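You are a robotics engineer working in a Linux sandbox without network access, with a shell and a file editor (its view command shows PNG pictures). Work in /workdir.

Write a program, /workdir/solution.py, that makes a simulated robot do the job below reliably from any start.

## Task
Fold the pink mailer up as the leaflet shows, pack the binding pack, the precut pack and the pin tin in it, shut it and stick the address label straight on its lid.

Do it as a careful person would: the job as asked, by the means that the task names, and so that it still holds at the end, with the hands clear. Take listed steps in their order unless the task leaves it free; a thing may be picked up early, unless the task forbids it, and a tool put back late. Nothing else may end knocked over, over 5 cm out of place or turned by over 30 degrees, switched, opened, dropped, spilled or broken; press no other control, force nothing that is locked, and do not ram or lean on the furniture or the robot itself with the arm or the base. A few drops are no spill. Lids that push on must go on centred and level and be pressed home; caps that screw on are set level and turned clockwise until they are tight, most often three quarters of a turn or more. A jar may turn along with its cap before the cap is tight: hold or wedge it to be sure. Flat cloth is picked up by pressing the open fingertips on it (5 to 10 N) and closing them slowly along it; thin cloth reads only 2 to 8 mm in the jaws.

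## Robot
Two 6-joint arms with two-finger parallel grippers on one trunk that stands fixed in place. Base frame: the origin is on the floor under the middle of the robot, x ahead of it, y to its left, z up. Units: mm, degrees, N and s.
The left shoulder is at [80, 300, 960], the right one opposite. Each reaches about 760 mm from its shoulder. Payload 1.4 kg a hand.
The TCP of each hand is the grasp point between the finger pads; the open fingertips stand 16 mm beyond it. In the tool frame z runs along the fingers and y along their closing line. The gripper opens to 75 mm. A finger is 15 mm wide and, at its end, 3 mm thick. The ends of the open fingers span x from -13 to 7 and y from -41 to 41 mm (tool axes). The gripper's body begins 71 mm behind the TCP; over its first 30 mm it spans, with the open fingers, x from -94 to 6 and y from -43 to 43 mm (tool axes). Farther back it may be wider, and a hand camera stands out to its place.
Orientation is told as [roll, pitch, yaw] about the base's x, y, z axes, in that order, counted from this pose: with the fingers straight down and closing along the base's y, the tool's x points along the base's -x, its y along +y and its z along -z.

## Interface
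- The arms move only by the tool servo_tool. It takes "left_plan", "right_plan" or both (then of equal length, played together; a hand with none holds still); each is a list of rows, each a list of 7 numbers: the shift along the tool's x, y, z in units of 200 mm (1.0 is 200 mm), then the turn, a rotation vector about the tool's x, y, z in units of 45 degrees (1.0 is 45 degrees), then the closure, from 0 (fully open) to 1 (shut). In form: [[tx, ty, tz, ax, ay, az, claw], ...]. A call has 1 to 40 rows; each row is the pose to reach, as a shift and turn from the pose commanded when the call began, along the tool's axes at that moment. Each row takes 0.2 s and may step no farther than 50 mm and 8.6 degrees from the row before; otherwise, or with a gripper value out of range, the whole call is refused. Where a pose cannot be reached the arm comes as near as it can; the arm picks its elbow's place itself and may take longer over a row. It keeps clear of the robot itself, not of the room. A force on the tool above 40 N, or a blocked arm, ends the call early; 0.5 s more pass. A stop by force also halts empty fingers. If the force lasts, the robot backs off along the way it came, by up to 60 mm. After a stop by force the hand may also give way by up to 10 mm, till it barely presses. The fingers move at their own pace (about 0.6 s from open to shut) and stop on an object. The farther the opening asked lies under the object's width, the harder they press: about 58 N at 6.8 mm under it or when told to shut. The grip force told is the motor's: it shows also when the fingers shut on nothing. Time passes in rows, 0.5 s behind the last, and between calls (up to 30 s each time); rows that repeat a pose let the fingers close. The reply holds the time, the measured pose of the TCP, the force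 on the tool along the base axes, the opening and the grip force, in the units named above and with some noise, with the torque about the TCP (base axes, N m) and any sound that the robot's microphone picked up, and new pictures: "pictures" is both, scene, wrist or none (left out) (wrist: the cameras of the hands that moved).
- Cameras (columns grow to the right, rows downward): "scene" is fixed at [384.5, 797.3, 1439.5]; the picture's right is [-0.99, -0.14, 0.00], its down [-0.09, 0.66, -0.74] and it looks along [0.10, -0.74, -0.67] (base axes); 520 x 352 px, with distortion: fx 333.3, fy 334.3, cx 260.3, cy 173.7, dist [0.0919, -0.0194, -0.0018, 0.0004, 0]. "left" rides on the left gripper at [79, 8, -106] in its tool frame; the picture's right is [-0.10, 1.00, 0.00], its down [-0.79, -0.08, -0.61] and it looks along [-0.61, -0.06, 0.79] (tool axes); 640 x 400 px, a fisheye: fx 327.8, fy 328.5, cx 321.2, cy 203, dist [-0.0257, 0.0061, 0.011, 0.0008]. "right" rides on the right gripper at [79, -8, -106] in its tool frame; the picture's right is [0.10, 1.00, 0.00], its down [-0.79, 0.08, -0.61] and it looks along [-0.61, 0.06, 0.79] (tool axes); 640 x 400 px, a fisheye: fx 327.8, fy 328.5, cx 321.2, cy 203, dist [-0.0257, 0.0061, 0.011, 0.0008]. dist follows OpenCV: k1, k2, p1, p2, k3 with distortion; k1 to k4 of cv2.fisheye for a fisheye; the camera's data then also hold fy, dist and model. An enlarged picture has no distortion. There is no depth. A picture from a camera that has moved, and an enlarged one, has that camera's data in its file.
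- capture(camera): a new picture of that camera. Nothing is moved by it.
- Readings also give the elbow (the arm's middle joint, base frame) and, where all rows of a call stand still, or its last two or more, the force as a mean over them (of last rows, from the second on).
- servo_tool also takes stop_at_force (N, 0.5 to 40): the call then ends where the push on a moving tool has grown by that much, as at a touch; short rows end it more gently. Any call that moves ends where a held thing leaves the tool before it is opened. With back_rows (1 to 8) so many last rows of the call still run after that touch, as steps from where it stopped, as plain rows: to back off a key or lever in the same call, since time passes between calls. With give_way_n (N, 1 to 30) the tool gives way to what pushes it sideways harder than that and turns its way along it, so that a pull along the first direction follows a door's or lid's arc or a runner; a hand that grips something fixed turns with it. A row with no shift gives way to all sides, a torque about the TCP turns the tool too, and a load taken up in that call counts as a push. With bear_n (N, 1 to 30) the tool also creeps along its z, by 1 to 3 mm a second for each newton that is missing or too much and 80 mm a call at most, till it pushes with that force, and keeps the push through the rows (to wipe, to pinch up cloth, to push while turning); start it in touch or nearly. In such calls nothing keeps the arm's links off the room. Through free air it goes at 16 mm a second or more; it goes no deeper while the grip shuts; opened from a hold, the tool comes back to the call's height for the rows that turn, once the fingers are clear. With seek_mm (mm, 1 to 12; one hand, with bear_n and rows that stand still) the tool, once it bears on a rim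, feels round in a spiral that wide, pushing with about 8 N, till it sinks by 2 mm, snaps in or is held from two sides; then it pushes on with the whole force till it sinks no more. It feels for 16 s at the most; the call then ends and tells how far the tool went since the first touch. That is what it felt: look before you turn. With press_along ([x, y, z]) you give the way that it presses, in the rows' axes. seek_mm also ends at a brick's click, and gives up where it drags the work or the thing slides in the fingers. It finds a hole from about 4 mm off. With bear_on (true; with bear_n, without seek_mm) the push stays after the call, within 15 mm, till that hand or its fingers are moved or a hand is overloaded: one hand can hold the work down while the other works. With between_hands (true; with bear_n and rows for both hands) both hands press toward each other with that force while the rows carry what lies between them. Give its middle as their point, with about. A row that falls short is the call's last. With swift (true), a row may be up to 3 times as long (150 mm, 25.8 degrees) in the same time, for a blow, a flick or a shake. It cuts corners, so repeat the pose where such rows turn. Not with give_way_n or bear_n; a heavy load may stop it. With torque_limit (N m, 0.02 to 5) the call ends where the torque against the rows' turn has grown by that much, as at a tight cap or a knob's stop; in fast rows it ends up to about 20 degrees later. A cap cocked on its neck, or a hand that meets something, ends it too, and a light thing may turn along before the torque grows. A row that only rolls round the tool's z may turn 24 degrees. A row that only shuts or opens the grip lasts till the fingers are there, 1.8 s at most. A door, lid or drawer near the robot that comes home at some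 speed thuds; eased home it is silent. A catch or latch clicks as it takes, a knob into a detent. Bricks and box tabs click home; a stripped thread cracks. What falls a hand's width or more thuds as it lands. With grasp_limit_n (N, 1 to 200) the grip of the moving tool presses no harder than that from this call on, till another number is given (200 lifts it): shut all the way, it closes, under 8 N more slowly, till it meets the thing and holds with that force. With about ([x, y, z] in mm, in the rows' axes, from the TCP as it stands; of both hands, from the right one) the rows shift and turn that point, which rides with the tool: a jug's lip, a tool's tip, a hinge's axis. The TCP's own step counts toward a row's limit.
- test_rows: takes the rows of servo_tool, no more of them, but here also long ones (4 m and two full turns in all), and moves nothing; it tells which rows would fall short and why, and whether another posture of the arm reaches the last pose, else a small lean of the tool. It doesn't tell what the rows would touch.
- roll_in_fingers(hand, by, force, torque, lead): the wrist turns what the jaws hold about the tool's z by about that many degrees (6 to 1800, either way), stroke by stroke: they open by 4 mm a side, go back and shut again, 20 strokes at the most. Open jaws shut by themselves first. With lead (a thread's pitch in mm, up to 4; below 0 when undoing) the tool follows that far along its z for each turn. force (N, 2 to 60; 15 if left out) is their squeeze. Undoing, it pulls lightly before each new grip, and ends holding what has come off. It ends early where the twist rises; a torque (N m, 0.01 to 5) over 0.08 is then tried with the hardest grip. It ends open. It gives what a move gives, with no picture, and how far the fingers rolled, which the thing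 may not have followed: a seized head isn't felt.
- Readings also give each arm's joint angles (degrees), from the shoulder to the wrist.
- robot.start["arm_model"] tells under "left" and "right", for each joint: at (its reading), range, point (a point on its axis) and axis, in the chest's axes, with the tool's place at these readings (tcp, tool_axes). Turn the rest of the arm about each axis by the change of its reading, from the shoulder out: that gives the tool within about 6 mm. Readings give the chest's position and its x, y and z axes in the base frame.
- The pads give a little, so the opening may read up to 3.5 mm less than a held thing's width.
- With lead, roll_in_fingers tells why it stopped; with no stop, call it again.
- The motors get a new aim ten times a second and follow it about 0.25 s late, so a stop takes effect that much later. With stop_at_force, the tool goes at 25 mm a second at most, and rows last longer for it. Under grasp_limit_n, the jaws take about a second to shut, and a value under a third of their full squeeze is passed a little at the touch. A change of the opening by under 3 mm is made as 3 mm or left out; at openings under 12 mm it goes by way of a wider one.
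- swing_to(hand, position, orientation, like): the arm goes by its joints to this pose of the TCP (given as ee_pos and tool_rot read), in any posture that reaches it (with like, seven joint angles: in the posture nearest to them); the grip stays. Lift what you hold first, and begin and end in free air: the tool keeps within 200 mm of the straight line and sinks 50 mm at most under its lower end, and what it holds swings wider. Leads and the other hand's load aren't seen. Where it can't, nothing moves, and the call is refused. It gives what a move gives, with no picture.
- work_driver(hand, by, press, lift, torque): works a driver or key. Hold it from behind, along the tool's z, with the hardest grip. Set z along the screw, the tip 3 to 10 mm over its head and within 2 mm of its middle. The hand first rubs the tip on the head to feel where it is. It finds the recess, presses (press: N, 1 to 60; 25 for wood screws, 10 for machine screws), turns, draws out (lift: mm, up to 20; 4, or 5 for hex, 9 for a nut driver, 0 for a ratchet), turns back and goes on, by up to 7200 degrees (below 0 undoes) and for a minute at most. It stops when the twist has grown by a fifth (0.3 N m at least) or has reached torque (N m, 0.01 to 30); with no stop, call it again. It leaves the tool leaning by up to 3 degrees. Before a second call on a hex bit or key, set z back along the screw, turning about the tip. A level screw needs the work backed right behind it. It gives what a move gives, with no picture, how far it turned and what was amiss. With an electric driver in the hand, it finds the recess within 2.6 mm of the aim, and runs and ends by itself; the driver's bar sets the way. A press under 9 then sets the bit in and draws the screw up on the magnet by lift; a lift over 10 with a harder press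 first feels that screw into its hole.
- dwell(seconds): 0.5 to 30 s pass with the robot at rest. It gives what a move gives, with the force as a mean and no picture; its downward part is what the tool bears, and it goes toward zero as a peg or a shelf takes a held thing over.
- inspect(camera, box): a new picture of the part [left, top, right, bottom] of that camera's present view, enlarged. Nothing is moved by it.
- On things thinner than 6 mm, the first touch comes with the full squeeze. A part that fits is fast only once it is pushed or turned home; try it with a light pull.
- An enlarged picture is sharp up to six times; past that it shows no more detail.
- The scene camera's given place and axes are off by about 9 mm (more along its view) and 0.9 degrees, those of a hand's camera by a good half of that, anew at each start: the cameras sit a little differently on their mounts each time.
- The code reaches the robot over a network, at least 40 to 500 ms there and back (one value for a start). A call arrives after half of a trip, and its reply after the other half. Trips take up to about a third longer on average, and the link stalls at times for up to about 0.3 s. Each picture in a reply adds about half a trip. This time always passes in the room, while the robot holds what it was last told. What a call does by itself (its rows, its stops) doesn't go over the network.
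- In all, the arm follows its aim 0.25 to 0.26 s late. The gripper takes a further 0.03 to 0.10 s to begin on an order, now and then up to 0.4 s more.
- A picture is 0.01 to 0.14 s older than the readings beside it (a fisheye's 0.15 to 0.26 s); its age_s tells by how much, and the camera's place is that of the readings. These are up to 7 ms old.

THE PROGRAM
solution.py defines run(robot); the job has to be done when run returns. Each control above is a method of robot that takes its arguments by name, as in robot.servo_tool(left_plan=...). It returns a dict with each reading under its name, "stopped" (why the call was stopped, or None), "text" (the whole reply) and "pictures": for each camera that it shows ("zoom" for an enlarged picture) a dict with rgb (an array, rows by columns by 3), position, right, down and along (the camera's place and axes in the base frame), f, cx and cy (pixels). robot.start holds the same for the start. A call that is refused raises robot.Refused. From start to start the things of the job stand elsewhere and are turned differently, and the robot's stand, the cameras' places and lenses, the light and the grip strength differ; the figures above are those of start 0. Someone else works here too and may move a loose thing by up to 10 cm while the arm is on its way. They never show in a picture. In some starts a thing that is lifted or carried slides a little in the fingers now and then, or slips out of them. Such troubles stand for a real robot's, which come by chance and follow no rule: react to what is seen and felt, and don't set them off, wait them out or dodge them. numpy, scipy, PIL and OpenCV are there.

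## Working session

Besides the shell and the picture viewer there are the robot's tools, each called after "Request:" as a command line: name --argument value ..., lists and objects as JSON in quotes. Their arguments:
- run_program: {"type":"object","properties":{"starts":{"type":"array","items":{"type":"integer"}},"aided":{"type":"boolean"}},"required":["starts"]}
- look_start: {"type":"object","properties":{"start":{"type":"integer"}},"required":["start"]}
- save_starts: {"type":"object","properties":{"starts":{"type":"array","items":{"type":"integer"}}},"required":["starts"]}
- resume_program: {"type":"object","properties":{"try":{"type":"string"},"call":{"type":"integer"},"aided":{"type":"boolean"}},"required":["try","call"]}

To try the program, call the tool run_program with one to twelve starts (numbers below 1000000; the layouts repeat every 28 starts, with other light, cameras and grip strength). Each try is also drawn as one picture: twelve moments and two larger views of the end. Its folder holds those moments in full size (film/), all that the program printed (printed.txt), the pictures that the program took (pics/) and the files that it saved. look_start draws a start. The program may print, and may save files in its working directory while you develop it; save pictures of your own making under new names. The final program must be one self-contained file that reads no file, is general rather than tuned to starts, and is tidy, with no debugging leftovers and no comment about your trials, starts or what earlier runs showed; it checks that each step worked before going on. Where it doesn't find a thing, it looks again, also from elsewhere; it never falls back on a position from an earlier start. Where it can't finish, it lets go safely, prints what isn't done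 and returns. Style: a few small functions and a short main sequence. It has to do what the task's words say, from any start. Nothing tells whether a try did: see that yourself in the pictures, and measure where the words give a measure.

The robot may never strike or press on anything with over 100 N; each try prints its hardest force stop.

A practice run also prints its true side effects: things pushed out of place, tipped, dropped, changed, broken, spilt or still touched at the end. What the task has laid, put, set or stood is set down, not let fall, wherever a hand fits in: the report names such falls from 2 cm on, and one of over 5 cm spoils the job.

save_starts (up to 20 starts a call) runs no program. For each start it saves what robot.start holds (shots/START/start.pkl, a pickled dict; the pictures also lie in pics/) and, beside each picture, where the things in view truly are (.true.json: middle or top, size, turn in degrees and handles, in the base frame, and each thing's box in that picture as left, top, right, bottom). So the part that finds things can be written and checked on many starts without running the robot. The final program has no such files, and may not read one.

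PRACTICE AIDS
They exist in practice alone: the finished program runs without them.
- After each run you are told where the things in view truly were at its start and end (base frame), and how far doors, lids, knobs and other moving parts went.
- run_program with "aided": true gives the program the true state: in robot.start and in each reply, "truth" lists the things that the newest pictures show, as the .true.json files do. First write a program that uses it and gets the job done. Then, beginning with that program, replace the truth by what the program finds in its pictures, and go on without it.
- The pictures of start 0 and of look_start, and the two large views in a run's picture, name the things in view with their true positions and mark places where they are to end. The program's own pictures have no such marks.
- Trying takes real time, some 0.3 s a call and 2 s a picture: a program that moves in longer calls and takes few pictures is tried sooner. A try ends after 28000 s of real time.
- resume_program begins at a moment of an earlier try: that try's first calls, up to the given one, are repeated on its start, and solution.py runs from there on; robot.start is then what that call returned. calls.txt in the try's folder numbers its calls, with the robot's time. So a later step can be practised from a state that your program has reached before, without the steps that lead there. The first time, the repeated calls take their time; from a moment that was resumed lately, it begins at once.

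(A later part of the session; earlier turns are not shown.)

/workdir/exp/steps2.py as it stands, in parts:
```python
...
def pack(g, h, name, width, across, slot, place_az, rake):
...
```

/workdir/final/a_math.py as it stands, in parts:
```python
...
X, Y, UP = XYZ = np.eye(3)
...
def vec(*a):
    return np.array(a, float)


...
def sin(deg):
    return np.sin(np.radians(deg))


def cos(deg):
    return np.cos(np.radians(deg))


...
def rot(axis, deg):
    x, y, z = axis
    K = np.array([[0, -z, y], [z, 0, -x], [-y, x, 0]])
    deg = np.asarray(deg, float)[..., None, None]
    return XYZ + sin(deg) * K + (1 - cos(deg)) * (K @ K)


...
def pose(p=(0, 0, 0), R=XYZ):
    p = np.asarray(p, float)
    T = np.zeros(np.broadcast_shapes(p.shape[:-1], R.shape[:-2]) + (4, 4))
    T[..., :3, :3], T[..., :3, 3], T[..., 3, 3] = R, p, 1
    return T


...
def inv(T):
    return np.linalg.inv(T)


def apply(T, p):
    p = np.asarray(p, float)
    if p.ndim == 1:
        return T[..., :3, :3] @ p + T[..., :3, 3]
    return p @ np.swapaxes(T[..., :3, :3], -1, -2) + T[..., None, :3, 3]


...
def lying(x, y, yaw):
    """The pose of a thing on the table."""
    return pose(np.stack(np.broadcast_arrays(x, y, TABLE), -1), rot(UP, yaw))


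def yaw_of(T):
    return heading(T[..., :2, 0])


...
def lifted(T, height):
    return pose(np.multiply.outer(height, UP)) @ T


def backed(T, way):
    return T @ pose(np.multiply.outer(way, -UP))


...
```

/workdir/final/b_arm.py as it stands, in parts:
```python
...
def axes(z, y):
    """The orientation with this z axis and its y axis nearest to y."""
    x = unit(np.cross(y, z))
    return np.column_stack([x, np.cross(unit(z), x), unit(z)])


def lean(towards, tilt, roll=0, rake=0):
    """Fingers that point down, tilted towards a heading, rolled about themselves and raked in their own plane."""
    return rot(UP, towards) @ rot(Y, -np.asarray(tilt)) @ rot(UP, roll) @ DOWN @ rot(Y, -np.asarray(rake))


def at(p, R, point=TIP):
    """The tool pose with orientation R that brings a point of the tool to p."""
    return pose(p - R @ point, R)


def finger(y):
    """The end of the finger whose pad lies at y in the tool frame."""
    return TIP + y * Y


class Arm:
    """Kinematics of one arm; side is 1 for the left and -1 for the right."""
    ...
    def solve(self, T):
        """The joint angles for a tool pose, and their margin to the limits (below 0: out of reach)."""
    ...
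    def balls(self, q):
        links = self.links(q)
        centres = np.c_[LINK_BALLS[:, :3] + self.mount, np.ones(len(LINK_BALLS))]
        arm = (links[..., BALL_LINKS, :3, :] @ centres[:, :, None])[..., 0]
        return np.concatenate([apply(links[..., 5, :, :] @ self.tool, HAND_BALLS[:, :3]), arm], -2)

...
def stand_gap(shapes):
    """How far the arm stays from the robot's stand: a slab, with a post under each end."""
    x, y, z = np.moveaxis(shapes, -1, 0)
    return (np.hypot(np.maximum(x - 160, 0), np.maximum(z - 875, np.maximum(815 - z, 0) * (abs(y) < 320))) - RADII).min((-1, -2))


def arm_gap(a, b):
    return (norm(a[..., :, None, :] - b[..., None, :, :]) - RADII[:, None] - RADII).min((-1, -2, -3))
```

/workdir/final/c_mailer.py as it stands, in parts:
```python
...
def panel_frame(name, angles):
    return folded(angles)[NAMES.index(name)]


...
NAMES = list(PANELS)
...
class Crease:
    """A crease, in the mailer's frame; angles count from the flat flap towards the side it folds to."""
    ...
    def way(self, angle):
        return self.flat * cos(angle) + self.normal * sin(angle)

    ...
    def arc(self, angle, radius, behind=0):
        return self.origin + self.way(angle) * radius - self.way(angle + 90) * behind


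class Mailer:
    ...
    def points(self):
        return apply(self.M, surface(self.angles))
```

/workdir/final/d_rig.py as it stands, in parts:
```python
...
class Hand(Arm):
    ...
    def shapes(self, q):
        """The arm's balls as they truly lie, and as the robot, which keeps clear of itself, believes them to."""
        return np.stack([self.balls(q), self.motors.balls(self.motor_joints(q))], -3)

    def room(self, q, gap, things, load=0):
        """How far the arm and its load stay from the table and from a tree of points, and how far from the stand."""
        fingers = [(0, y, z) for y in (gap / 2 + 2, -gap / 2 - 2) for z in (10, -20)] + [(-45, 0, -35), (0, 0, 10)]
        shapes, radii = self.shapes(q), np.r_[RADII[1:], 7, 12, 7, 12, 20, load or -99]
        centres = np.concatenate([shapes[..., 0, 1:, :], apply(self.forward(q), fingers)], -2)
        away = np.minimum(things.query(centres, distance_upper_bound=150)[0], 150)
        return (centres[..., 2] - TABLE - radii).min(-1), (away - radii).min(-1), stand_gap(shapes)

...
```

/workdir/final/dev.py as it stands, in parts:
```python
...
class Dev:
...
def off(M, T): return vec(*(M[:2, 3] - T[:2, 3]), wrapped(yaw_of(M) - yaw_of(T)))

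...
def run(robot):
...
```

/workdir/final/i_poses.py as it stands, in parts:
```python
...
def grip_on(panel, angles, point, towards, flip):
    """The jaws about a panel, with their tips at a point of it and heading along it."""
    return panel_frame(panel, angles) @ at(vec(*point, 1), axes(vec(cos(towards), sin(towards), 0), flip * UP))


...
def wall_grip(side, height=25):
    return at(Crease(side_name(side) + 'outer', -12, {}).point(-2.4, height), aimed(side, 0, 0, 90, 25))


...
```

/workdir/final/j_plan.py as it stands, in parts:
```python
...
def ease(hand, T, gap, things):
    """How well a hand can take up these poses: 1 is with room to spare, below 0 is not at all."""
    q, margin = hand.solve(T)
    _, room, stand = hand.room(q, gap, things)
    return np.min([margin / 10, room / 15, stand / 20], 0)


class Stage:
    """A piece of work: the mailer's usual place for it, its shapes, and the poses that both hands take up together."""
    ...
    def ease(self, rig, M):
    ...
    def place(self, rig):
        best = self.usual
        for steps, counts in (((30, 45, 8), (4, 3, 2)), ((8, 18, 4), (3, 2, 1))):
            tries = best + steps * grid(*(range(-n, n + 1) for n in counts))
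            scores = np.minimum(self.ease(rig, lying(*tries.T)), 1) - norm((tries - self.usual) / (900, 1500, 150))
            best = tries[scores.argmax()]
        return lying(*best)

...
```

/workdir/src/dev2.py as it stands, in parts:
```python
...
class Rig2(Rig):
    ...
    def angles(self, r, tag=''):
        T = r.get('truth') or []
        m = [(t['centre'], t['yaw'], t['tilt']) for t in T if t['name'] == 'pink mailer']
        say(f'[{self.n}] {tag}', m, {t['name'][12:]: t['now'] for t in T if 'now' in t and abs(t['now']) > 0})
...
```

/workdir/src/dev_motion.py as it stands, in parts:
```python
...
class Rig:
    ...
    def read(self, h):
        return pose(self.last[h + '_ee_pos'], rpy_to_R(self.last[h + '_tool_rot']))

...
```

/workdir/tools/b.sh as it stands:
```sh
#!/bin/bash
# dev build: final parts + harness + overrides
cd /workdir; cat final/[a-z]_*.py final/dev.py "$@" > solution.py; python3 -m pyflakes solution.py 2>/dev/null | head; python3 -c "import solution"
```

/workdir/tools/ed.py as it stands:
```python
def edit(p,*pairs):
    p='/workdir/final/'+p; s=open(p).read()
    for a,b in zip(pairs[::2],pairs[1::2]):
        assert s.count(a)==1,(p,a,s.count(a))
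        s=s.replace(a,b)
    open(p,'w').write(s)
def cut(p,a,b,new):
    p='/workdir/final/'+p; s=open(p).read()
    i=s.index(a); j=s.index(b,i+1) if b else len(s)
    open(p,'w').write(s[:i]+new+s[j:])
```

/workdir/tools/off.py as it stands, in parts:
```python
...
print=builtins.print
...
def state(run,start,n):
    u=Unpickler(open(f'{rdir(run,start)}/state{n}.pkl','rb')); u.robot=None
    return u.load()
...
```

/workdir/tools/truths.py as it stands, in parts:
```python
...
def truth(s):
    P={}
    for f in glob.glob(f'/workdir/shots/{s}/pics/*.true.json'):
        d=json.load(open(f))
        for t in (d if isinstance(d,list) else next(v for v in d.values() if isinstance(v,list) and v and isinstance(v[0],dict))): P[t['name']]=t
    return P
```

```bash
cd /workdir && cat exp/steps2.py exp/steps3.py exp/steps4.py exp/e29.py; cat exp/e30.py exp/e31.py exp/e32.py
```

```text
from scipy.spatial import cKDTree
XYZ = np.eye(3)
def reach(g, h, T, gap=None, tol=2):
    return steer(g, h, [(T, gap, XYZ)], None, limit=3, tol=tol, hold=1)

def panel_points(name):
    poly = np.array(PANELS[name][3], np.float32); lo, hi = poly.min(0), poly.max(0)
    P = [(u, v, 1) for u in np.linspace(lo[0], hi[0], int((hi[0] - lo[0]) / 12) + 2) for v in np.linspace(lo[1], hi[1], int((hi[1] - lo[1]) / 12) + 2) if cv2.pointPolygonTest(poly, (u, v), True) > -3]
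    return np.array(P)
CLOUD = {n: panel_points(n) for n in PANELS}

def route(g, h, T, claw=None, held=0):
    tree = cKDTree(np.vstack([apply(box.M @ P, CLOUD[n]) for n, P in panel_poses(box.angles).items()]))
    other = g.true(OTHER[h], g.cmd[OTHER[h]])
    gap = 75 * (1 - min(g.claw[h], g.claw[h] if claw is None else claw))
    def room(T):
        c = np.vstack([spheres(h, T), apply(T, [(0, s * gap / 2, z) for s in (1, -1) for z in (10, -25)] + [(-45, 0, -35), (0, 0, 10)])])
        r = np.concatenate([SPH[:, 3], (9, 14, 9, 14, 20, held)])
        return min((tree.query(c)[0] - r).min(), (c[:, 2] - r).min() - 740, stand_gap(h, T), arm_gap(*((T, other) if h == 'left' else (other, T))))
    def least(qs):
        return min(room(joint_frames(h, a + (b - a) * t)[2]) for a, b in zip(qs, qs[1:]) for t in np.linspace(0, 1, int(np.abs(b - a).max() / 4) + 2))
    T0 = g.true(h, g.cmd[h]); q0, q1 = ik(h, T0)[0], ik(h, T)[0]
    want = min(room(T0), room(T), 25) - 3
    def drawn(q, k): return q + k * vec(0, -22, 8, 10, 0, 0)
    options = [[], [drawn(q0, 1), drawn(q1, 1)], [drawn(q0, 1)], [drawn(q1, 1)], [drawn(q0, 2), drawn(q1, 2)], [drawn(q0, 3), drawn(q1, 3)]]
    best = (-99, None)
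    for via in options:
        via = [np.clip(q, Q_LOW + 8, Q_HIGH - 8) for q in via]
        m = least([q0, *via, q1])
        if m > best[0]: best = (m, via)
        if m >= want: break
    if best[0] < want: say('   route', h, 'room', int(best[0]), 'want', int(want), 'via', len(best[1]))
    g.ttravel(h, *[joint_frames(h, q)[2] for q in best[1]], T, claw=claw)

def pack(g, h, name, width, across, slot, place_az, rake):
    t = g.parts[name]; p = vec(*t['centre'][:2], 747)
    az0 = np.degrees(np.arctan2(p[1] - 300 * SIDE[h], p[0] - 60))
    az = min((t['yaw'] + a for a in across), key=lambda a: abs((a - az0 + 180) % 360 - 180))
    T = at(p, lean(az, rake)); P = at(box.W(*slot, 8), lean(box.yaw + place_az, rake))
    route(g, h, lifted(backed(T, 30), 40), claw=0)
    go(g, h, lifted(T, 25), step=25); reach(g, h, T)
    go(g, h, (g.true(h, g.cmd[h]), 0), hold=6, grasp_limit_n=12); g.rep(h, 'grip ' + name)
    go(g, h, lifted(T, 20), lifted(backed(T, 30), 40), step=20)
    route(g, h, lifted(P, 95), held=40)
    audit(name, h, [(lifted(P, d), width + 5, {}) for d in (0, 20, 40)])
    reach(g, h, lifted(P, 25)); reach(g, h, P); g.rep(h, 'set')
    go(g, h, (g.true(h, g.cmd[h]), width + 6), hold=2)
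    go(g, h, lifted(P, 100), step=20); observe(g, name)
    if not DRY:
        g.call('capture', camera=h); t = g.parts[name]; say('   ', apply(inv(box.M), t['centre']), t['yaw'] - box.yaw, t['tilt'])

def home(g, h): route(g, h, at((300, 300 * SIDE[h], 930), lean(0, 0)))

def hold_wall(g, h):
    box.G = side_grip(h); T = box.M @ box.G
    route(g, h, lifted(T, 70), claw=1 - 28 / 75)
    go(g, h, lifted(T, 45)); reach(g, h, T)
    go(g, h, (g.true(h, g.cmd[h]), 0), hold=6, grasp_limit_n=20); g.rep(h, 'hold')

def drop_wall(g, h):
    T = box.M @ box.G
    go(g, h, T, (T, 25), hold=2); go(g, h, lifted(T, 75))

def wrap(g, h, name, along, dip, rake, flip, peak, r=42, dwell=1):
    C = Crease(box.M, name, along, box.angles); M0 = box.M
    side = flip * -SIDE[h]
    R = axes(-C.dir(dip), y=side * C.dir(dip + 90)) @ rot((0, 1, 0), rake)
    def T(a, slack, r=r, behind=3):
        p = C.arc(a, r, behind); gap = float(np.clip((p - C.o) @ C.dir(dip + 90) + 1 + slack, 20, 74))
        return at(p, R, vec(1, side * gap / 2, 18)), gap
    angles = [*np.arange(0, peak - 10, 15), peak]
    path = [T(a, np.interp(a, (dip + 100, peak), (28, 0)), behind=np.interp(a, (0, 90), (6, 1))) for a in angles]
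    entry = [T(-25, 28, r + 45), T(-25, 28)]
    audit(name, h, [(*p, {}) for p in entry]); audit(name, h, [(*p, {name: a}) for p, a in zip(path, angles)])
    route(g, h, entry[0][0], claw=1 - entry[0][1] / 75)
    go(g, h, *entry, step=20)
    f = None; rides = OTHER[h], g.true(OTHER[h])
    for k in range(0, len(path), 3):
        f = steer(g, h, [(*p, [C.dir(a + 90), C.dir(a)]) for p, a in zip(path[k:k + 3], angles[k:k + 3])], f, limit=4, rides=rides, tol=5); observe(g, f'{name} {angles[k:k + 3][-1]}'); box.M = M0
    for _ in range(dwell): g.call('dwell', seconds=30)
    leave = [T(peak - 20, 25), T(110, 28), T(85, 28)]
    go(g, h, *leave, (backed(leave[-1][0], 55), 74), step=15); observe(g, 'free', **{name: 90})

def clamp(g, h, T, gap=40, back=60):
    audit('clamp', h, [(backed(T, d), gap, {}) for d in (0, 20, 40, back)])
    route(g, h, backed(T, back), claw=1 - gap / 75)
    go(g, h, backed(T, 20), step=20); reach(g, h, T)
    go(g, h, (g.true(h, g.cmd[h]), 0), hold=6, grasp_limit_n=30); g.rep(h, 'clamp'); observe(g, 'clamped')

def unclamp(g, h, gap=30, back=60):
    T = g.true(h)
    go(g, h, T, (T, gap), hold=2); go(g, h, backed(T, back), step=20)

def corner(h, rake=28):
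    s = -SIDE[h]; a = np.radians(rake)
    return hold_pose(box.F('lid'), (s * 48, 224), (-s * np.cos(a), -np.sin(a)), s)

def swing_lid(g, h, T, keys, **kw):
    """keys: (mailer pose, lid angle); T is the clamp's pose now."""
    G = inv(box.F('lid')) @ T; path = []; M0, l0 = box.M, box.angles['lid']
    for M, l in keys:
        path += [between(M0, M, t) @ panel_poses({**box.angles, 'lid': l0 + (l - l0) * t})['lid'] @ G for t in np.linspace(0.2, 1, 5)]
        M0, l0 = M, l
    go(g, h, *path, step=15, hold=1); reach(g, h, path[-1], tol=3)
    box.M = M0; box.angles['lid'] = l0
    return path[-1]
def tuck_pose(C, a, r, dip, rake, slack, behind=1):
    R = axes(-C.dir(dip), y=C.dir(dip + 90)) @ rot((0, 1, 0), rake)
    t = np.radians(a - dip)
    gap = float(np.clip(r * np.sin(t) + 2 + max(0, r * np.cos(t) * np.tan(np.radians(dip))) + slack, 20 if a < 90 else 0, 74))
    return at(C.arc(a, r, behind), R, vec(1, gap / 2, 18)), gap

def fold_tuck(g, peak=140, h='right', u=25, dip=-5, rake=-27):
    M0 = box.M; C = Crease(box.M, 'tuck', u, box.angles)
    angles = [0, 15, 30, 45, 60, 75, 90, 105, 120, 130, peak]
    P = lambda a, slack, behind=1: tuck_pose(C, a, np.interp(a, (0, 90), (44, 42)), dip, rake, slack, behind)
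    path = [P(a, np.interp(a, (100, 130), (22, 0)), np.interp(a, (0, 90), (6, 1))) for a in angles]
    e0 = P(-20, 28); entry = [(pose(box.D(90, 0, 0)) @ e0[0], e0[1]), e0]
    audit('tuck', h, [(*p, {}) for p in entry]); audit('tuck', h, [(*p, {'tuck': a}) for p, a in zip(path, angles)])
    route(g, h, entry[0][0], claw=1 - entry[0][1] / 75)
    go(g, h, *entry, step=20)
    f = None; rides = OTHER[h], g.true(OTHER[h])
    for k in range(0, len(path), 3):
        f = steer(g, h, [(*p, [C.dir(a + 90), C.dir(a)]) for p, a in zip(path[k:k + 3], angles[k:k + 3])], f, limit=6, rides=rides, tol=4); observe(g, f'tuck {angles[k:k + 3][-1]}', tuck=peak); box.M = M0
    need('tuck', 110, 180)
    g.call('dwell', seconds=30)
    leave = [P(peak - 20, 22), P(95, 25), P(70, 25)]
    go(g, h, *leave, (backed(leave[-1][0], 30), 70), step=15); observe(g, 'free', tuck=84)

def lid_finger(l, tilt, gap, back, u=35, rake=-18):
    """The rear finger on the lid's outside."""
    p = apply(box.F('lid', lid=l), (u, 235.1 - back, -0.5))
    R = rot(box.D(1, 0, 0), tilt) @ axes(-UP, y=-box.D(0, 1, 0)) @ rot((0, 1, 0), rake)
    return at(p, R, vec(1, -gap / 2, 18))

def shut(g, h='right', u=25):
    M0 = box.M; l0 = box.angles['lid']; t0 = box.angles['tuck']
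    def P(l, a, r, tilt, slack, behind=1):
        return tuck_pose(Crease(M0, 'tuck', u, {**box.angles, 'lid': l}), a, r, tilt - l, -18, slack, behind)
    first = P(l0, t0, 36, 16, 18, 6)
    route(g, h, lifted(first[0], 25), claw=1 - first[1] / 75)
    go(g, h, first, step=15, hold=1); observe(g, 'astride'); box.M = M0
    f = None
    for l, a, r, tilt, slack in [(l0 + 3, 95, 36, 14, 12), (l0 + 9, 110, 36, 11, 7), (10, 118, 36, 8, 3), (21, 118, 36, 6, 0), (33, 118, 35, 6, 0), (45, 118, 34, 17, 0), (55, 117, 33, 28, 0), (62, 116, 32, 36, 0), (68, 115, 31, 42, 0)]:
        T, gap = P(l, a, r, tilt, slack); audit(f'{l} gap {gap:.0f}', h, [(T, gap, {'lid': l, 'tuck': a})])
        f = steer(g, h, [(T, gap, XYZ)], f, limit=3, tol=3, step=8); observe(g, f'lid {l} tuck {a} gap {g.last[h + "_finger_gap"]}', lid=l); box.M = M0
        if not DRY and g.parts['pink mailer']['tilt'] > 8: raise Abort()
    need("lid", 62, 90); need('tuck', 100, 140)
    for l, tilt, gap, back in [(70, 30, 39, 27), (73, 20, 46, 27), (77, 12, 52, 27), (83, 3, 55, 27), (90, 0, 55, 27)]:
        T = lid_finger(l, tilt, gap, back, u); e = vec(1, -gap / 2, 18); audit(f'{l}', h, [(T, gap, {'lid': l, 'tuck': 100})])
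        f = steer(g, h, [(T, gap, XYZ)], f, limit=3, point=e, tol=3, step=8); observe(g, f'lid {l}', lid=l); box.M = M0
    for F in (4, 8, 14):
        go(g, h, (load(h, T, (0, 0, -F), e), 55), hold=2); observe(g, f'press {F}'); box.M = M0
    go(g, h, T, lifted(T, 60), step=15); observe(g, 'off')
    g.call('dwell', seconds=30); observe(g, 'later')
def label(g, tag):
    observe(g, tag)
    if DRY: return
    t = g.parts['address label']; say('    label', t['centre'], t['yaw'], t['tilt'], t['size'], t['foot_top_z'], 'in box', apply(inv(box.M), t['centre']), t['yaw'] - box.yaw, 'feeder', g.parts['label feeder']['centre'])

def shove(g, h, M1):
    R = lambda M: M[:3, :3] @ lean(90 + 50, 0)
    T = lambda M: at(apply(M, (0, 0, 62)), R(M))
    route(g, h, lifted(T(box.M), 40), claw=0)
    go(g, h, T(box.M), load(h, T(box.M), (0, 0, -5)), step=10)
    go(g, h, *[load(h, T(between(box.M, M1, t)), (0, 0, -5)) for t in np.linspace(0.1, 1, 10)], step=10, hold=1)
    go(g, h, T(M1), lifted(T(M1), 50), step=15); box.M = M1; observe(g, 'shoved')

def take_label(g, tilt=60, roll=90, h='right'):
    t = g.parts['address label']; F = pose(t['centre'], rot(UP, t['yaw']))
    T = at(apply(F, (0, -31, 0)), lean(t['yaw'] + 90, tilt, roll)); back = pose(-35 * F[:3, 1])
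    route(g, h, lifted(back @ T, 45), claw=1 - 26 / 75)
    go(g, h, back @ T, step=15); reach(g, h, back @ T); reach(g, h, T); g.rep(h, 'at label'); g.call('capture', camera=h)
    T1 = g.true(h, g.cmd[h])
    go(g, h, (T1, 0), hold=6, grasp_limit_n=25); g.rep(h, 'gripped'); label(g, 'gripped'); g.call('capture', camera=h)
    for d in (10, 25, 50):
        go(g, h, lifted(pose(-0.4 * d * F[:3, 1]) @ T1, d), step=6, hold=1); g.rep(h, f'up {d}'); label(g, 'up')
    g.call('capture', camera=h)

def stick_label(g, tilt=60, roll=90, h='right', o='left'):
    M0 = box.M
    def T(z, tl, v=None):
        v = 45 - 76 * np.cos(np.arcsin(min(z, 60) / 76)) if v is None else v
        return at(apply(M0, (0, v, 62 + z)), lean(box.yaw + 90, tl, roll))
    route(g, h, T(85, tilt, -20), held=80); reach(g, h, T(55, tilt, -20)); label(g, 'over'); g.call('capture', camera=h); g.call('capture', camera=o)
    for z, tl in ((42, tilt), (35, tilt), (27, tilt), (20, tilt), (13, tilt), (7, tilt)):
        reach(g, h, T(z, tl)); label(g, f'z {z}')
    P = lambda u, v: at(apply(M0, (u, v, 62)), lean(box.yaw + 30, 15, 0))
    route(g, o, lifted(P(0, 25), 50), claw=1); go(g, o, P(0, 25), load(o, P(0, 25), (0, 0, -6)), step=10, hold=2); label(g, 'pressed')
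    T1 = g.true(h, g.cmd[h])
    go(g, h, (T1, 6), hold=3); label(g, 'opened'); g.call('capture', camera=h)
    for d, e in ((10, 0), (22, 0), (28, 30), (28, 80)): go(g, h, pose(box.D(e, -d, e / 3)) @ T1, step=6, hold=1); g.rep(h); label(g, f'out {d}')
    route(g, h, at((350, -300, 900), lean(0, 20)))
    go(g, o, P(0, 25), lifted(P(0, 25), 20), step=10)
    for u, v in ((0, 0), (0, -30), (18, -35), (-18, -35), (18, 35), (-18, 35)):
        go(g, o, lifted(P(u, v), 20), P(u, v), load(o, P(u, v), (0, 0, -6)), step=10, hold=2); go(g, o, P(u, v), lifted(P(u, v), 20), step=10)
    go(g, o, lifted(P(0, 0), 70), hold=3); label(g, 'done'); g.call('capture', camera=o)
RESUME = (50, 445)
def main(g):
    box.G = side_grip('left'); carry(g, 'left', MM(400, 0, -60)); drop_wall(g, 'left'); observe(g, 'carried')
    a = np.radians(12)
    T = hold_pose(box.F('lid'), (-60, 165), (np.cos(a), -np.sin(a)), -1); clamp(g, 'left', T, back=95); M = MM(402, 0, -90)
    T = swing_lid(g, 'left', T, [(box.M, -10), (M, 15)]); observe(g, 'raised')
    fold_tuck(g)
    route(g, 'right', at((400, -260, 900), lean(20, 20)))
    swing_lid(g, 'left', T, [(box.M, -8)]); observe(g, 'upright')
    wrap(g, 'right', 'right wing', 174, 18, 12, 1, 150)
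    a = np.radians(20)
    clamp(g, 'right', hold_pose(box.F('tuck'), (24, 252), (-np.sin(a), -np.cos(a)), 1), back=55)
    unclamp(g, 'left', back=95); observe(g, 'free')
    wrap(g, 'left', 'left wing', 174, 18, 12, 1, 150)
    route(g, 'left', at((400, 380, 900), lean(0, 10)))
    unclamp(g, 'right', back=55); observe(g, 'free')
    shut(g)
RESUME = (53, 557)
def main(g):
    observe(g, 'start'); shut(g)
RESUME = (55, 602)
def main(g):
    h = 'right'
    route(g, 'left', at((330, 420, 900), lean(0, 10)))
    route(g, h, at((500, -120, 900), lean(0, 20)), claw=0); go(g, h, g.true(h, g.cmd[h]), hold=3)
    g.call('capture', camera=h); g.call('inspect', camera=h, box=[200, 0, 440, 200])
    route(g, h, at((520, -190, 830), lean(40, 50)), claw=0); go(g, h, g.true(h, g.cmd[h]), hold=3)
    g.call('capture', camera=h); g.call('inspect', camera=h, box=[200, 50, 440, 250])
    g.call('inspect', camera='scene', box=[60, 50, 230, 220]); g.call('inspect', camera='scene', box=[230, 100, 320, 180])
    route(g, 'left', at((560, 170, 950), lean(0, 50)), claw=0); go(g, 'left', g.true('left', g.cmd['left']), hold=3)
    g.call('capture', camera='left'); g.call('inspect', camera='left', box=[160, 200, 480, 400])
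RESUME = (55, 602)
B = [230, 110, 370, 250]
def main(g):
    take_label(g); stick_label(g)
```

```bash
cd /workdir
python3 - <<'E'
import sys; sys.path.insert(0,'tools')
from ed import *
open('/workdir/final/i_poses.py','a').write('''

def slot(pack):
    u, v, towards = pack.slot
    return at(vec(u, v, 8), lean(towards, pack.rake))


def open_box(lid, tuck=0):
    return dict.fromkeys(NAMES[1:], 90) | {'lid': lid, 'tuck': tuck, 'left wing': 0, 'right wing': 0}


def lid_clamp(lid):
    return grip_on('lid', open_box(lid), (-60, 165), -12, -1)


def tuck_clamp(lid, tuck):
    return grip_on('tuck', open_box(lid, tuck), (24, 252), -110, 1)


def astride(crease, flip, dip, rake, angle, slack, radius, behind):
    """One finger's end on a flap of the lid, the other finger behind the crease."""
    R = axes(-crease.way(dip), flip * crease.way(dip + 90)) @ rot(Y, rake)
    gap = np.clip(radius * (sin(angle - dip) + max(cos(angle - dip) * sin(dip) / cos(dip), 0)) + 2 + slack, 20, 74)
    return at(crease.arc(angle, radius, behind), R, finger(flip * gap / 2)), gap, [crease.way(angle + 90), crease.way(angle)]


def flap_stop(name, angles, angle, slack=26):
    along, *attitude = {'tuck': (25, 1, -5, -27), 'right wing': (174, 1, 18, 12), 'left wing': (174, -1, 18, 12)}[name]
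    return astride(Crease(name, along, angles), *attitude, angle, slack, 42, np.interp(angle, (0, 90), (6, 1)))


def flap_entry(name, angles):
    """The poses and gaps that bring the fingers behind a flap."""
    T, gap, _ = flap_stop(name, angles, angles[name] - 23)
    return [(pose(90 * X) @ T if name == 'tuck' else backed(T, 50), gap), (T, gap)]


def hook_stop(lid, tuck, slack, behind=1):
    tilt, radius = np.interp(lid, (-8, 1, 21, 33, 45, 68), (16, 11, 6, 6, 17, 42)), np.interp(lid, (21, 68), (36, 31))
    return *astride(Crease('tuck', 25, open_box(lid)), 1, tilt - lid, -18, tuck, slack, radius, behind)[:2], XYZ


def lid_press(lid):
    """The rear finger on the lid, the other one beyond its front edge."""
    tilt, gap = (np.interp(lid, (70, 73, 77, 83, 90), keys) for keys in ((30, 20, 12, 3, 0), (39, 46, 52, 55, 55)))
    R = rot(X, tilt) @ axes(-UP, -Y) @ rot(Y, -18)
    return at(apply(panel_frame('lid', open_box(lid)), (25, 208, -0.5)), R, finger(-gap / 2)), gap, XYZ


def label_grasp(roll):
    return at(vec(0, -31, 0), lean(90, 60, roll))


def label_stop(roll, height):
    """The hand at a height over the lid, with the far end of the hanging label over its place."""
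    return pose((0, 76 - np.sqrt(76 ** 2 - min(height, 40) ** 2), 62 + height)) @ label_grasp(roll)


def label_press(u, v):
    return at(vec(u, v, 62), lean(30, 15))
''')
E
cat > /tmp/q1.py <<'E'
exec(open('/workdir/tools/off.py').read())
rig=state(64,5,627)[0]; Dev.rig=rig
L,R=rig.hands; things=cKDTree(rig.bench.points())
def ez(M,pairs):
    out=[]
    for pair in pairs:
        poses=[(h,M@T) for h,T in zip(rig.hands,pair) if T is not None]
        s=[]
        for h,T in poses:
            q,m=h.solve(T); _,room,st=h.room(q,30,things); s.append(f'{h.name[0]}{m:.0f}/{min(st,99):.0f}')
        if len(poses)==2: s.append(f'g{arm_gap(*(h.shapes(h.solve(T)[0]) for h,T in poses)):.0f}')
        out.append(' '.join(s))
    return ' | '.join(out)
for P in ((450,-20,-104),(430,0,-95)):
  M=lying(*P)
  print('pack',P,ez(M,[((lifted(slot(p),h),None)[::p.side]) for p in rig.packs for h in (0,100)]))
for P in ((400,0,-60),(420,0,-60),(440,20,-55)):
  M=lying(*P)
  print('clamp',P,ez(M,[(wall_grip(1),None),(lifted(wall_grip(1),65),None),(backed(lid_clamp(-42),95),None),(lid_clamp(-42),None),(lid_clamp(-10),None)]))
for P in ((402,0,-90),(420,0,-90),(420,-30,-90)):
  M=lying(*P); print(P)
  A=open_box(15); print(' tuck',ez(M,[(lid_clamp(15),T) for T in [flap_entry('tuck',A)[0][0]]+[flap_stop('tuck',A,a)[0] for a in (-23,45,90,140)]+[backed(flap_stop('tuck',A,70)[0],35)]]))
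  A=open_box(-8,84); print(' rw',ez(M,[(lid_clamp(-8),T) for T in [flap_entry('right wing',A)[0][0]]+[flap_stop('right wing',A,a)[0] for a in (-23,90,150)]+[backed(flap_stop('right wing',A,80)[0],50)]]))
  C=tuck_clamp(-8,84); print(' tc',ez(M,[(lid_clamp(-8),backed(C,55)),(lid_clamp(-8),C),(backed(lid_clamp(-8),95),C)]))
  print(' lw',ez(M,[(T,C) for T in [flap_entry('left wing',A)[0][0]]+[flap_stop('left wing',A,a)[0] for a in (-23,90,150)]+[backed(flap_stop('left wing',A,80)[0],50)]]))
  print(' shut',ez(M,[(None,T) for T in [lifted(hook_stop(-8,84,18)[0],25)]+[hook_stop(l,120,0)[0] for l in (10,33,55,68)]+[lid_press(l)[0] for l in (70,90)]]))
  for roll in (90,-90): print(' label',roll,ez(M,[(None,label_stop(roll,85)),(label_press(0,25),label_stop(roll,13)),(label_press(0,25),pose((0,-25,0))@label_stop(roll,13)),(label_press(0,25),pose((80,-28,27))@label_stop(roll,13))]))
E
tools/b.sh exp/f0.py; python3 /tmp/q1.py; cat tools/truths.py
```

```text
pack (450, -20, -104) r40/99 | r29/99 | l16/93 | l6/99 | l20/97 | l9/99
pack (430, 0, -95) r43/99 | r32/99 | l31/99 | l21/99 | l37/99 | l20/99
clamp (400, 0, -60) l50/40 | l41/59 | l12/99 | l26/99 | l24/99
clamp (420, 0, -60) l53/60 | l41/75 | l13/99 | l25/99 | l28/99
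clamp (440, 20, -55) l51/79 | l39/92 | l14/99 | l27/99 | l26/99
(402, 0, -90)
 tuck l16/99 r28/99 g203 | l16/99 r28/99 g132 | l16/99 r35/99 g126 | l16/99 r43/99 g105 | l16/99 r47/99 g89 | l16/99 r33/99 g147
 rw l12/99 r16/99 g233 | l12/99 r20/99 g187 | l12/99 r24/99 g158 | l12/99 r29/99 g119 | l12/99 r17/99 g214
 tc l12/99 r27/88 g140 | l12/99 r33/90 g104 | l9/99 r33/90 g167
 lw l16/99 r33/90 g188 | l21/99 r33/90 g154 | l24/99 r33/90 g111 | l29/99 r33/90 g87 | l18/99 r33/90 g149
 shut r22/99 | r34/99 | r39/99 | r55/99 | r41/87 | r49/99 | r51/99
 label 90 r37/87 | l33/99 r36/24 g28 | l33/99 r34/6 g51 | l33/99 r35/30 g77
 label -90 r-10/86 | l33/99 r-12/24 g45 | l33/99 r-17/6 g66 | l33/99 r-7/30 g81
(420, 0, -90)
 tuck l15/99 r26/99 g203 | l15/99 r22/99 g132 | l15/99 r33/99 g126 | l15/99 r41/99 g105 | l15/99 r45/99 g89 | l15/99 r31/99 g147
 rw l11/99 r16/99 g233 | l11/99 r20/99 g187 | l11/99 r24/99 g158 | l11/99 r28/99 g119 | l11/99 r17/99 g214
 tc l11/99 r30/91 g140 | l11/99 r34/98 g104 | l7/99 r34/98 g167
 lw l16/99 r34/98 g188 | l21/99 r34/98 g154 | l24/99 r34/98 g111 | l29/99 r34/98 g87 | l18/99 r34/98 g149
 shut r15/99 | r32/99 | r37/99 | r58/99 | r44/99 | r52/99 | r49/99
 label 90 r39/96 | l26/99 r38/39 g28 | l26/99 r36/18 g51 | l26/99 r36/37 g77
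 label -90 r-7/96 | l26/99 r-9/40 g45 | l26/99 r-14/19 g66 | l26/99 r-4/37 g81
(420, -30, -90)
 tuck l19/99 r25/99 g203 | l19/99 r27/99 g132 | l19/99 r33/99 g126 | l19/99 r41/99 g105 | l19/99 r45/99 g89 | l19/99 r31/99 g147
 rw l14/99 r14/99 g233 | l14/99 r17/99 g187 | l14/99 r20/99 g158 | l14/99 r25/99 g119 | l14/99 r15/99 g214
 tc l14/99 r24/89 g140 | l14/99 r31/96 g104 | l10/99 r31/96 g167
 lw l19/99 r31/96 g188 | l24/99 r31/96 g154 | l28/99 r31/96 g111 | l32/99 r31/96 g87 | l21/99 r31/96 g149
 shut r22/99 | r34/99 | r39/99 | r53/99 | r38/99 | r46/99 | r50/99
 label 90 r40/96 | l17/99 r39/40 g28 | l17/99 r37/18 g51 | l17/99 r29/37 g77
 label -90 r-4/96 | l17/99 r-6/40 g45 | l17/99 r-10/19 g66 | l17/99 r1/37 g81
import pickle,json,glob
def truth(s):
    P={}
    for f in glob.glob(f'/workdir/shots/{s}/pics/*.true.json'):
        d=json.load(open(f))
        for t in (d if isinstance(d,list) else next(v for v in d.values() if isinstance(v,list) and v and isinstance(v[0],dict))): P[t['name']]=t
    return P
```

```bash
cd /workdir && cat > /tmp/q2.py <<'E'
exec(open('/workdir/tools/off.py').read())
R=Arm(-1)
for s in range(28):
    P=truth(s); t=P.get('address label')
    if not t: print(s,'none',list(P)[:3]); continue
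    F=pose(t['centre'],rot(UP,t['yaw']))
    o=[]
    for tilt,roll,az in ((60,90,90),(60,-90,90),(60,90,110),(60,90,70),(70,90,90)):
        T=F@at(vec(0,-31,0),lean(az,tilt,roll)); B=F@pose((0,-35,0))@inv(F)@T
        q,m=R.solve(np.array([T,B,lifted(B,45),lifted(B,15)])); 
        o.append(f'{m.min():4.0f}/{min(stand_gap(R.balls(q)[:,None]).min(),99):3.0f}')
    print(s,np.int32([*t['centre'],t['yaw']]),*o)
E
python3 /tmp/q2.py
```

```text
0 [ 585 -149  815  -86]   41/ 99   22/ 99   26/ 99   45/ 99   21/ 89
1 [ 484 -406  815 -124]   25/ 96   10/ 52   13/ 58   34/ 99   15/ 59
2 [ 644 -234  815  -81]   29/ 99   33/ 99   14/ 99   44/ 99   21/ 99
3 [ 609 -232  815  -79]   29/ 99   35/ 99   13/ 99   43/ 99   14/ 99
4 [ 694 -376  815  -89]   25/ 99   36/ 99    9/ 99   39/ 99   26/ 99
5 [ 668 -369  815  -89]   25/ 99   37/ 99   10/ 99   40/ 99   24/ 99
6 [ 584 -418  815  -53]  -28/ 99   31/ 99  -61/ 99    2/ 99  -21/ 99
7 [ 594 -274  815 -126]   37/ 99   -9/ 99   48/ 99   26/ 97   30/ 99
8 [ 612 -223  815  -60]   12/ 99   49/ 99  -11/ 99   28/ 99   17/ 99
9 [ 502 -260  815 -116]   38/ 99   -3/ 67   23/ 66   29/ 99   31/ 70
10 [ 492 -374  815 -116]   22/ 82   10/ 49   12/ 53   36/ 99    9/ 44
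11 [ 600 -227  815  -83]   32/ 99   31/ 99   17/ 99   47/ 99   14/ 97
12 [ 552 -227  815 -129]   31/ 99  -27/ 99   44/ 99   17/ 92   22/ 99
13 [ 631 -138  815  -84]   39/ 99   24/ 99   24/ 99   48/ 99   27/ 99
14 [ 523 -287  815  -94]   19/ 70   15/ 63   15/ 62   32/ 99   -0/ 32
15 [ 687 -320  815  -77]   19/ 99   42/ 99    2/ 99   34/ 99   22/ 99
16 [ 592 -363  815 -122]   49/ 99    8/ 99   37/ 99   34/ 99   35/ 99
17 [ 702 -219  815  -57]   10/ 99   40/ 99  -13/ 99   25/ 99   15/ 99
18 [ 615 -317  815  -85]   26/ 99   37/ 99   10/ 99   41/ 99   14/ 99
19 [ 595 -123  815 -109]   39/ 99   -6/ 99   46/ 99   17/ 90   32/ 99
20 [ 465 -429  815  -64]  -29/ 56   31/ 81  -62/ 74    4/ 44  -23/ 32
21 [ 601 -290  815  -66]   11/ 99   51/ 99  -13/ 99   28/ 99   16/ 99
22 [ 641 -188  815 -118]   39/ 99   -7/ 99   46/ 99    1/ 69   32/ 99
23 [ 494 -436  815  -64]  -24/ 82   32/ 99  -57/ 99    6/ 57  -17/ 43
24 [ 575 -387  815 -123]   47/ 99   10/ 99   35/ 99   35/ 99   31/ 99
25 [ 703 -185  815  -96]   43/ 99   18/ 99   29/ 99   23/ 91   38/ 99
26 [ 511 -244  815  -81]   14/ 54   16/ 65   13/ 60   24/ 73   -8/ 13
27 [ 595 -379  815  -84]   19/ 99   43/ 99    0/ 99   35/ 99   12/ 93
```

```bash
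cd /workdir && cat > /tmp/q3.py <<'E'
exec(open('/tmp/q1.py').read().split("for P in")[0])
def lid_stage(roll):
    up, upright = open_box(15), open_box(-8, 84)
    clamp = tuck_clamp(-8, 84)
    def wing(name): return [flap_entry(name, upright)[0][0], flap_stop(name, upright, 150)[0]]
    pairs = [(lid_clamp(15), T) for T in (flap_entry('tuck', up)[0][0], flap_stop('tuck', up, -23)[0], flap_stop('tuck', up, 140)[0])]
    pairs += [(lid_clamp(-8), T) for T in (*wing('right wing'), backed(clamp, 55))]
    pairs += [(T, clamp) for T in (backed(lid_clamp(-8), 70), *wing('left wing'))]
    pairs += [(None, T) for T in (lifted(hook_stop(-8, 84, 18)[0], 25), hook_stop(68, 120, 0)[0], label_stop(roll, 85))]
    pairs += [(label_press(0, 25), pose((0, -way, 0)) @ label_stop(roll, 13)) for way in (0, 22)]
    return Stage((415, -20, -90), [upright], pairs)
for roll in (90,-90):
    st=lid_stage(roll); M=st.place(rig); print(roll,M[:2,3],yaw_of(M),st.ease(rig,M)); print(ez(M,st.pairs))
    for P in ((430,-40,-78),(440,-80,-85),(440,0,-70)): print(P,ez(lying(*P),st.pairs))
E
python3 /tmp/q3.py
```

```text
90 [437. -20.] -86.0 1.0273115889765958
l21/99 r20/99 g203 | l21/99 r16/99 g132 | l21/99 r39/99 g89 | l15/99 r13/99 g233 | l15/99 r22/99 g119 | l15/99 r27/94 g140 | l10/99 r32/99 g151 | l21/99 r32/99 g188 | l35/99 r32/99 g87 | r12/99 | r40/99 | r44/99 | l14/99 r43/53 g28 | l14/99 r41/33 g48
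(430, -40, -78) l32/99 r12/99 g203 | l32/99 r16/99 g132 | l32/99 r36/99 g89 | l25/99 r12/95 g233 | l25/99 r15/99 g119 | l25/99 r21/93 g140 | l17/99 r29/99 g151 | l30/99 r29/99 g188 | l40/99 r29/99 g87 | r15/99 | r33/99 | r41/99 | l12/99 r37/44 g28 | l12/99 r33/25 g48
(440, -80, -85) l29/99 r16/99 g203 | l29/99 r21/99 g132 | l29/99 r39/99 g89 | l22/99 r12/99 g233 | l22/99 r16/99 g119 | l22/99 r19/93 g140 | l15/99 r27/99 g151 | l29/99 r27/99 g188 | l43/99 r27/99 g87 | r22/99 | r31/99 | r39/99 | l-6/67 r35/53 g26 | l-6/67 r32/36 g45
(440, 0, -70) l30/99 r-4/99 g203 | l30/99 r-1/99 g131 | l30/99 r21/99 g89 | l27/99 r-13/61 g225 | l27/99 r14/99 g119 | l27/99 r29/99 g140 | l18/99 r32/99 g151 | l32/99 r32/99 g188 | l35/99 r32/99 g87 | r-0/99 | r41/99 | r44/99 | l22/99 r40/48 g28 | l22/99 r36/36 g48
-90 [445. -38.] -78.0 0.7224442223466753
l31/99 r9/99 g203 | l31/99 r10/99 g132 | l31/99 r33/99 g89 | l24/99 r8/88 g233 | l24/99 r15/99 g119 | l24/99 r25/99 g140 | l16/99 r30/99 g151 | l30/99 r30/99 g188 | l42/99 r30/99 g87 | r9/99 | r37/99 | r13/99 | l7/94 r13/53 g45 | l7/94 r11/44 g64
(430, -40, -78) l32/99 r12/99 g203 | l32/99 r16/99 g132 | l32/99 r36/99 g89 | l25/99 r12/95 g233 | l25/99 r15/99 g119 | l25/99 r21/93 g140 | l17/99 r29/99 g151 | l30/99 r29/99 g188 | l40/99 r29/99 g87 | r15/99 | r33/99 | r12/99 | l12/99 r12/46 g45 | l12/99 r10/39 g64
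(440, -80, -85) l29/99 r16/99 g203 | l29/99 r21/99 g132 | l29/99 r39/99 g89 | l22/99 r12/99 g233 | l22/99 r16/99 g119 | l22/99 r19/93 g140 | l15/99 r27/99 g151 | l29/99 r27/99 g188 | l43/99 r27/99 g87 | r22/99 | r31/99 | r10/99 | l-6/67 r9/47 g42 | l-6/67 r7/41 g61
(440, 0, -70) l30/99 r-4/99 g203 | l30/99 r-1/99 g131 | l30/99 r21/99 g89 | l27/99 r-13/61 g225 | l27/99 r14/99 g119 | l27/99 r29/99 g140 | l18/99 r32/99 g151 | l32/99 r32/99 g188 | l35/99 r32/99 g87 | r-0/99 | r41/99 | r17/99 | l22/99 r17/57 g45 | l22/99 r16/46 g64
```

```bash
cd /workdir && sed -i 's/return at(vec(u, v, 62), lean(30, 15))/return at(vec(u, v, 62), lean(30, 25))/' final/i_poses.py && tools/b.sh exp/f0.py && cat > /tmp/q4.py <<'E'
exec(open('/tmp/q1.py').read().split("for P in")[0])
for P in ((430,-40,-78),(420,-50,-76),(430,-70,-78)):
  M=lying(*P)
  print('pack',P,ez(M,[((lifted(slot(p),h),None)[::p.side]) for p in rig.packs for h in (0,100)]))
  for l in (-50,-42,-30):
    print('clamp',P,l,ez(M,[(wall_grip(1),None),(lifted(wall_grip(1),65),None),(backed(lid_clamp(l),95),None),(backed(lid_clamp(l),75),None),(lid_clamp(l),None),(label_press(0,25),label_stop(90,13)),(label_press(0,25),label_stop(-90,13))]))
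E
python3 /tmp/q4.py
```

```text
pack (430, -40, -78) r58/99 | r44/99 | l21/97 | l11/99 | l31/99 | l19/99
clamp (430, -40, -78) -50 l59/84 | l46/97 | l5/99 | l6/99 | l12/99 | l35/99 r37/44 g20 | l35/99 r12/46 g45
clamp (430, -40, -78) -42 l59/84 | l46/97 | l7/99 | l8/99 | l14/99 | l35/99 r37/44 g20 | l35/99 r12/46 g45
clamp (430, -40, -78) -30 l59/84 | l46/97 | l9/99 | l11/99 | l18/99 | l35/99 r37/44 g20 | l35/99 r12/46 g45
pack (420, -50, -76) r65/99 | r46/99 | l22/97 | l12/99 | l32/99 | l20/99
clamp (420, -50, -76) -50 l57/72 | l44/86 | l6/99 | l8/99 | l15/99 | l36/99 r32/35 g20 | l36/99 r14/42 g45
clamp (420, -50, -76) -42 l57/72 | l44/86 | l8/99 | l10/99 | l17/99 | l36/99 r32/35 g20 | l36/99 r14/42 g45
clamp (420, -50, -76) -30 l57/72 | l44/86 | l11/99 | l13/99 | l21/99 | l36/99 r32/35 g20 | l36/99 r14/42 g45
pack (430, -70, -78) r66/99 | r47/99 | l11/87 | l2/92 | l21/98 | l10/99
clamp (430, -70, -78) -50 l55/85 | l42/98 | l7/99 | l8/99 | l15/99 | l25/99 r30/45 g20 | l25/99 r15/44 g45
clamp (430, -70, -78) -42 l55/85 | l42/98 | l9/99 | l10/99 | l18/99 | l25/99 r30/45 g20 | l25/99 r15/44 g45
clamp (430, -70, -78) -30 l55/85 | l42/98 | l12/99 | l13/99 | l21/99 | l25/99 r30/45 g20 | l25/99 r15/44 g45
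```

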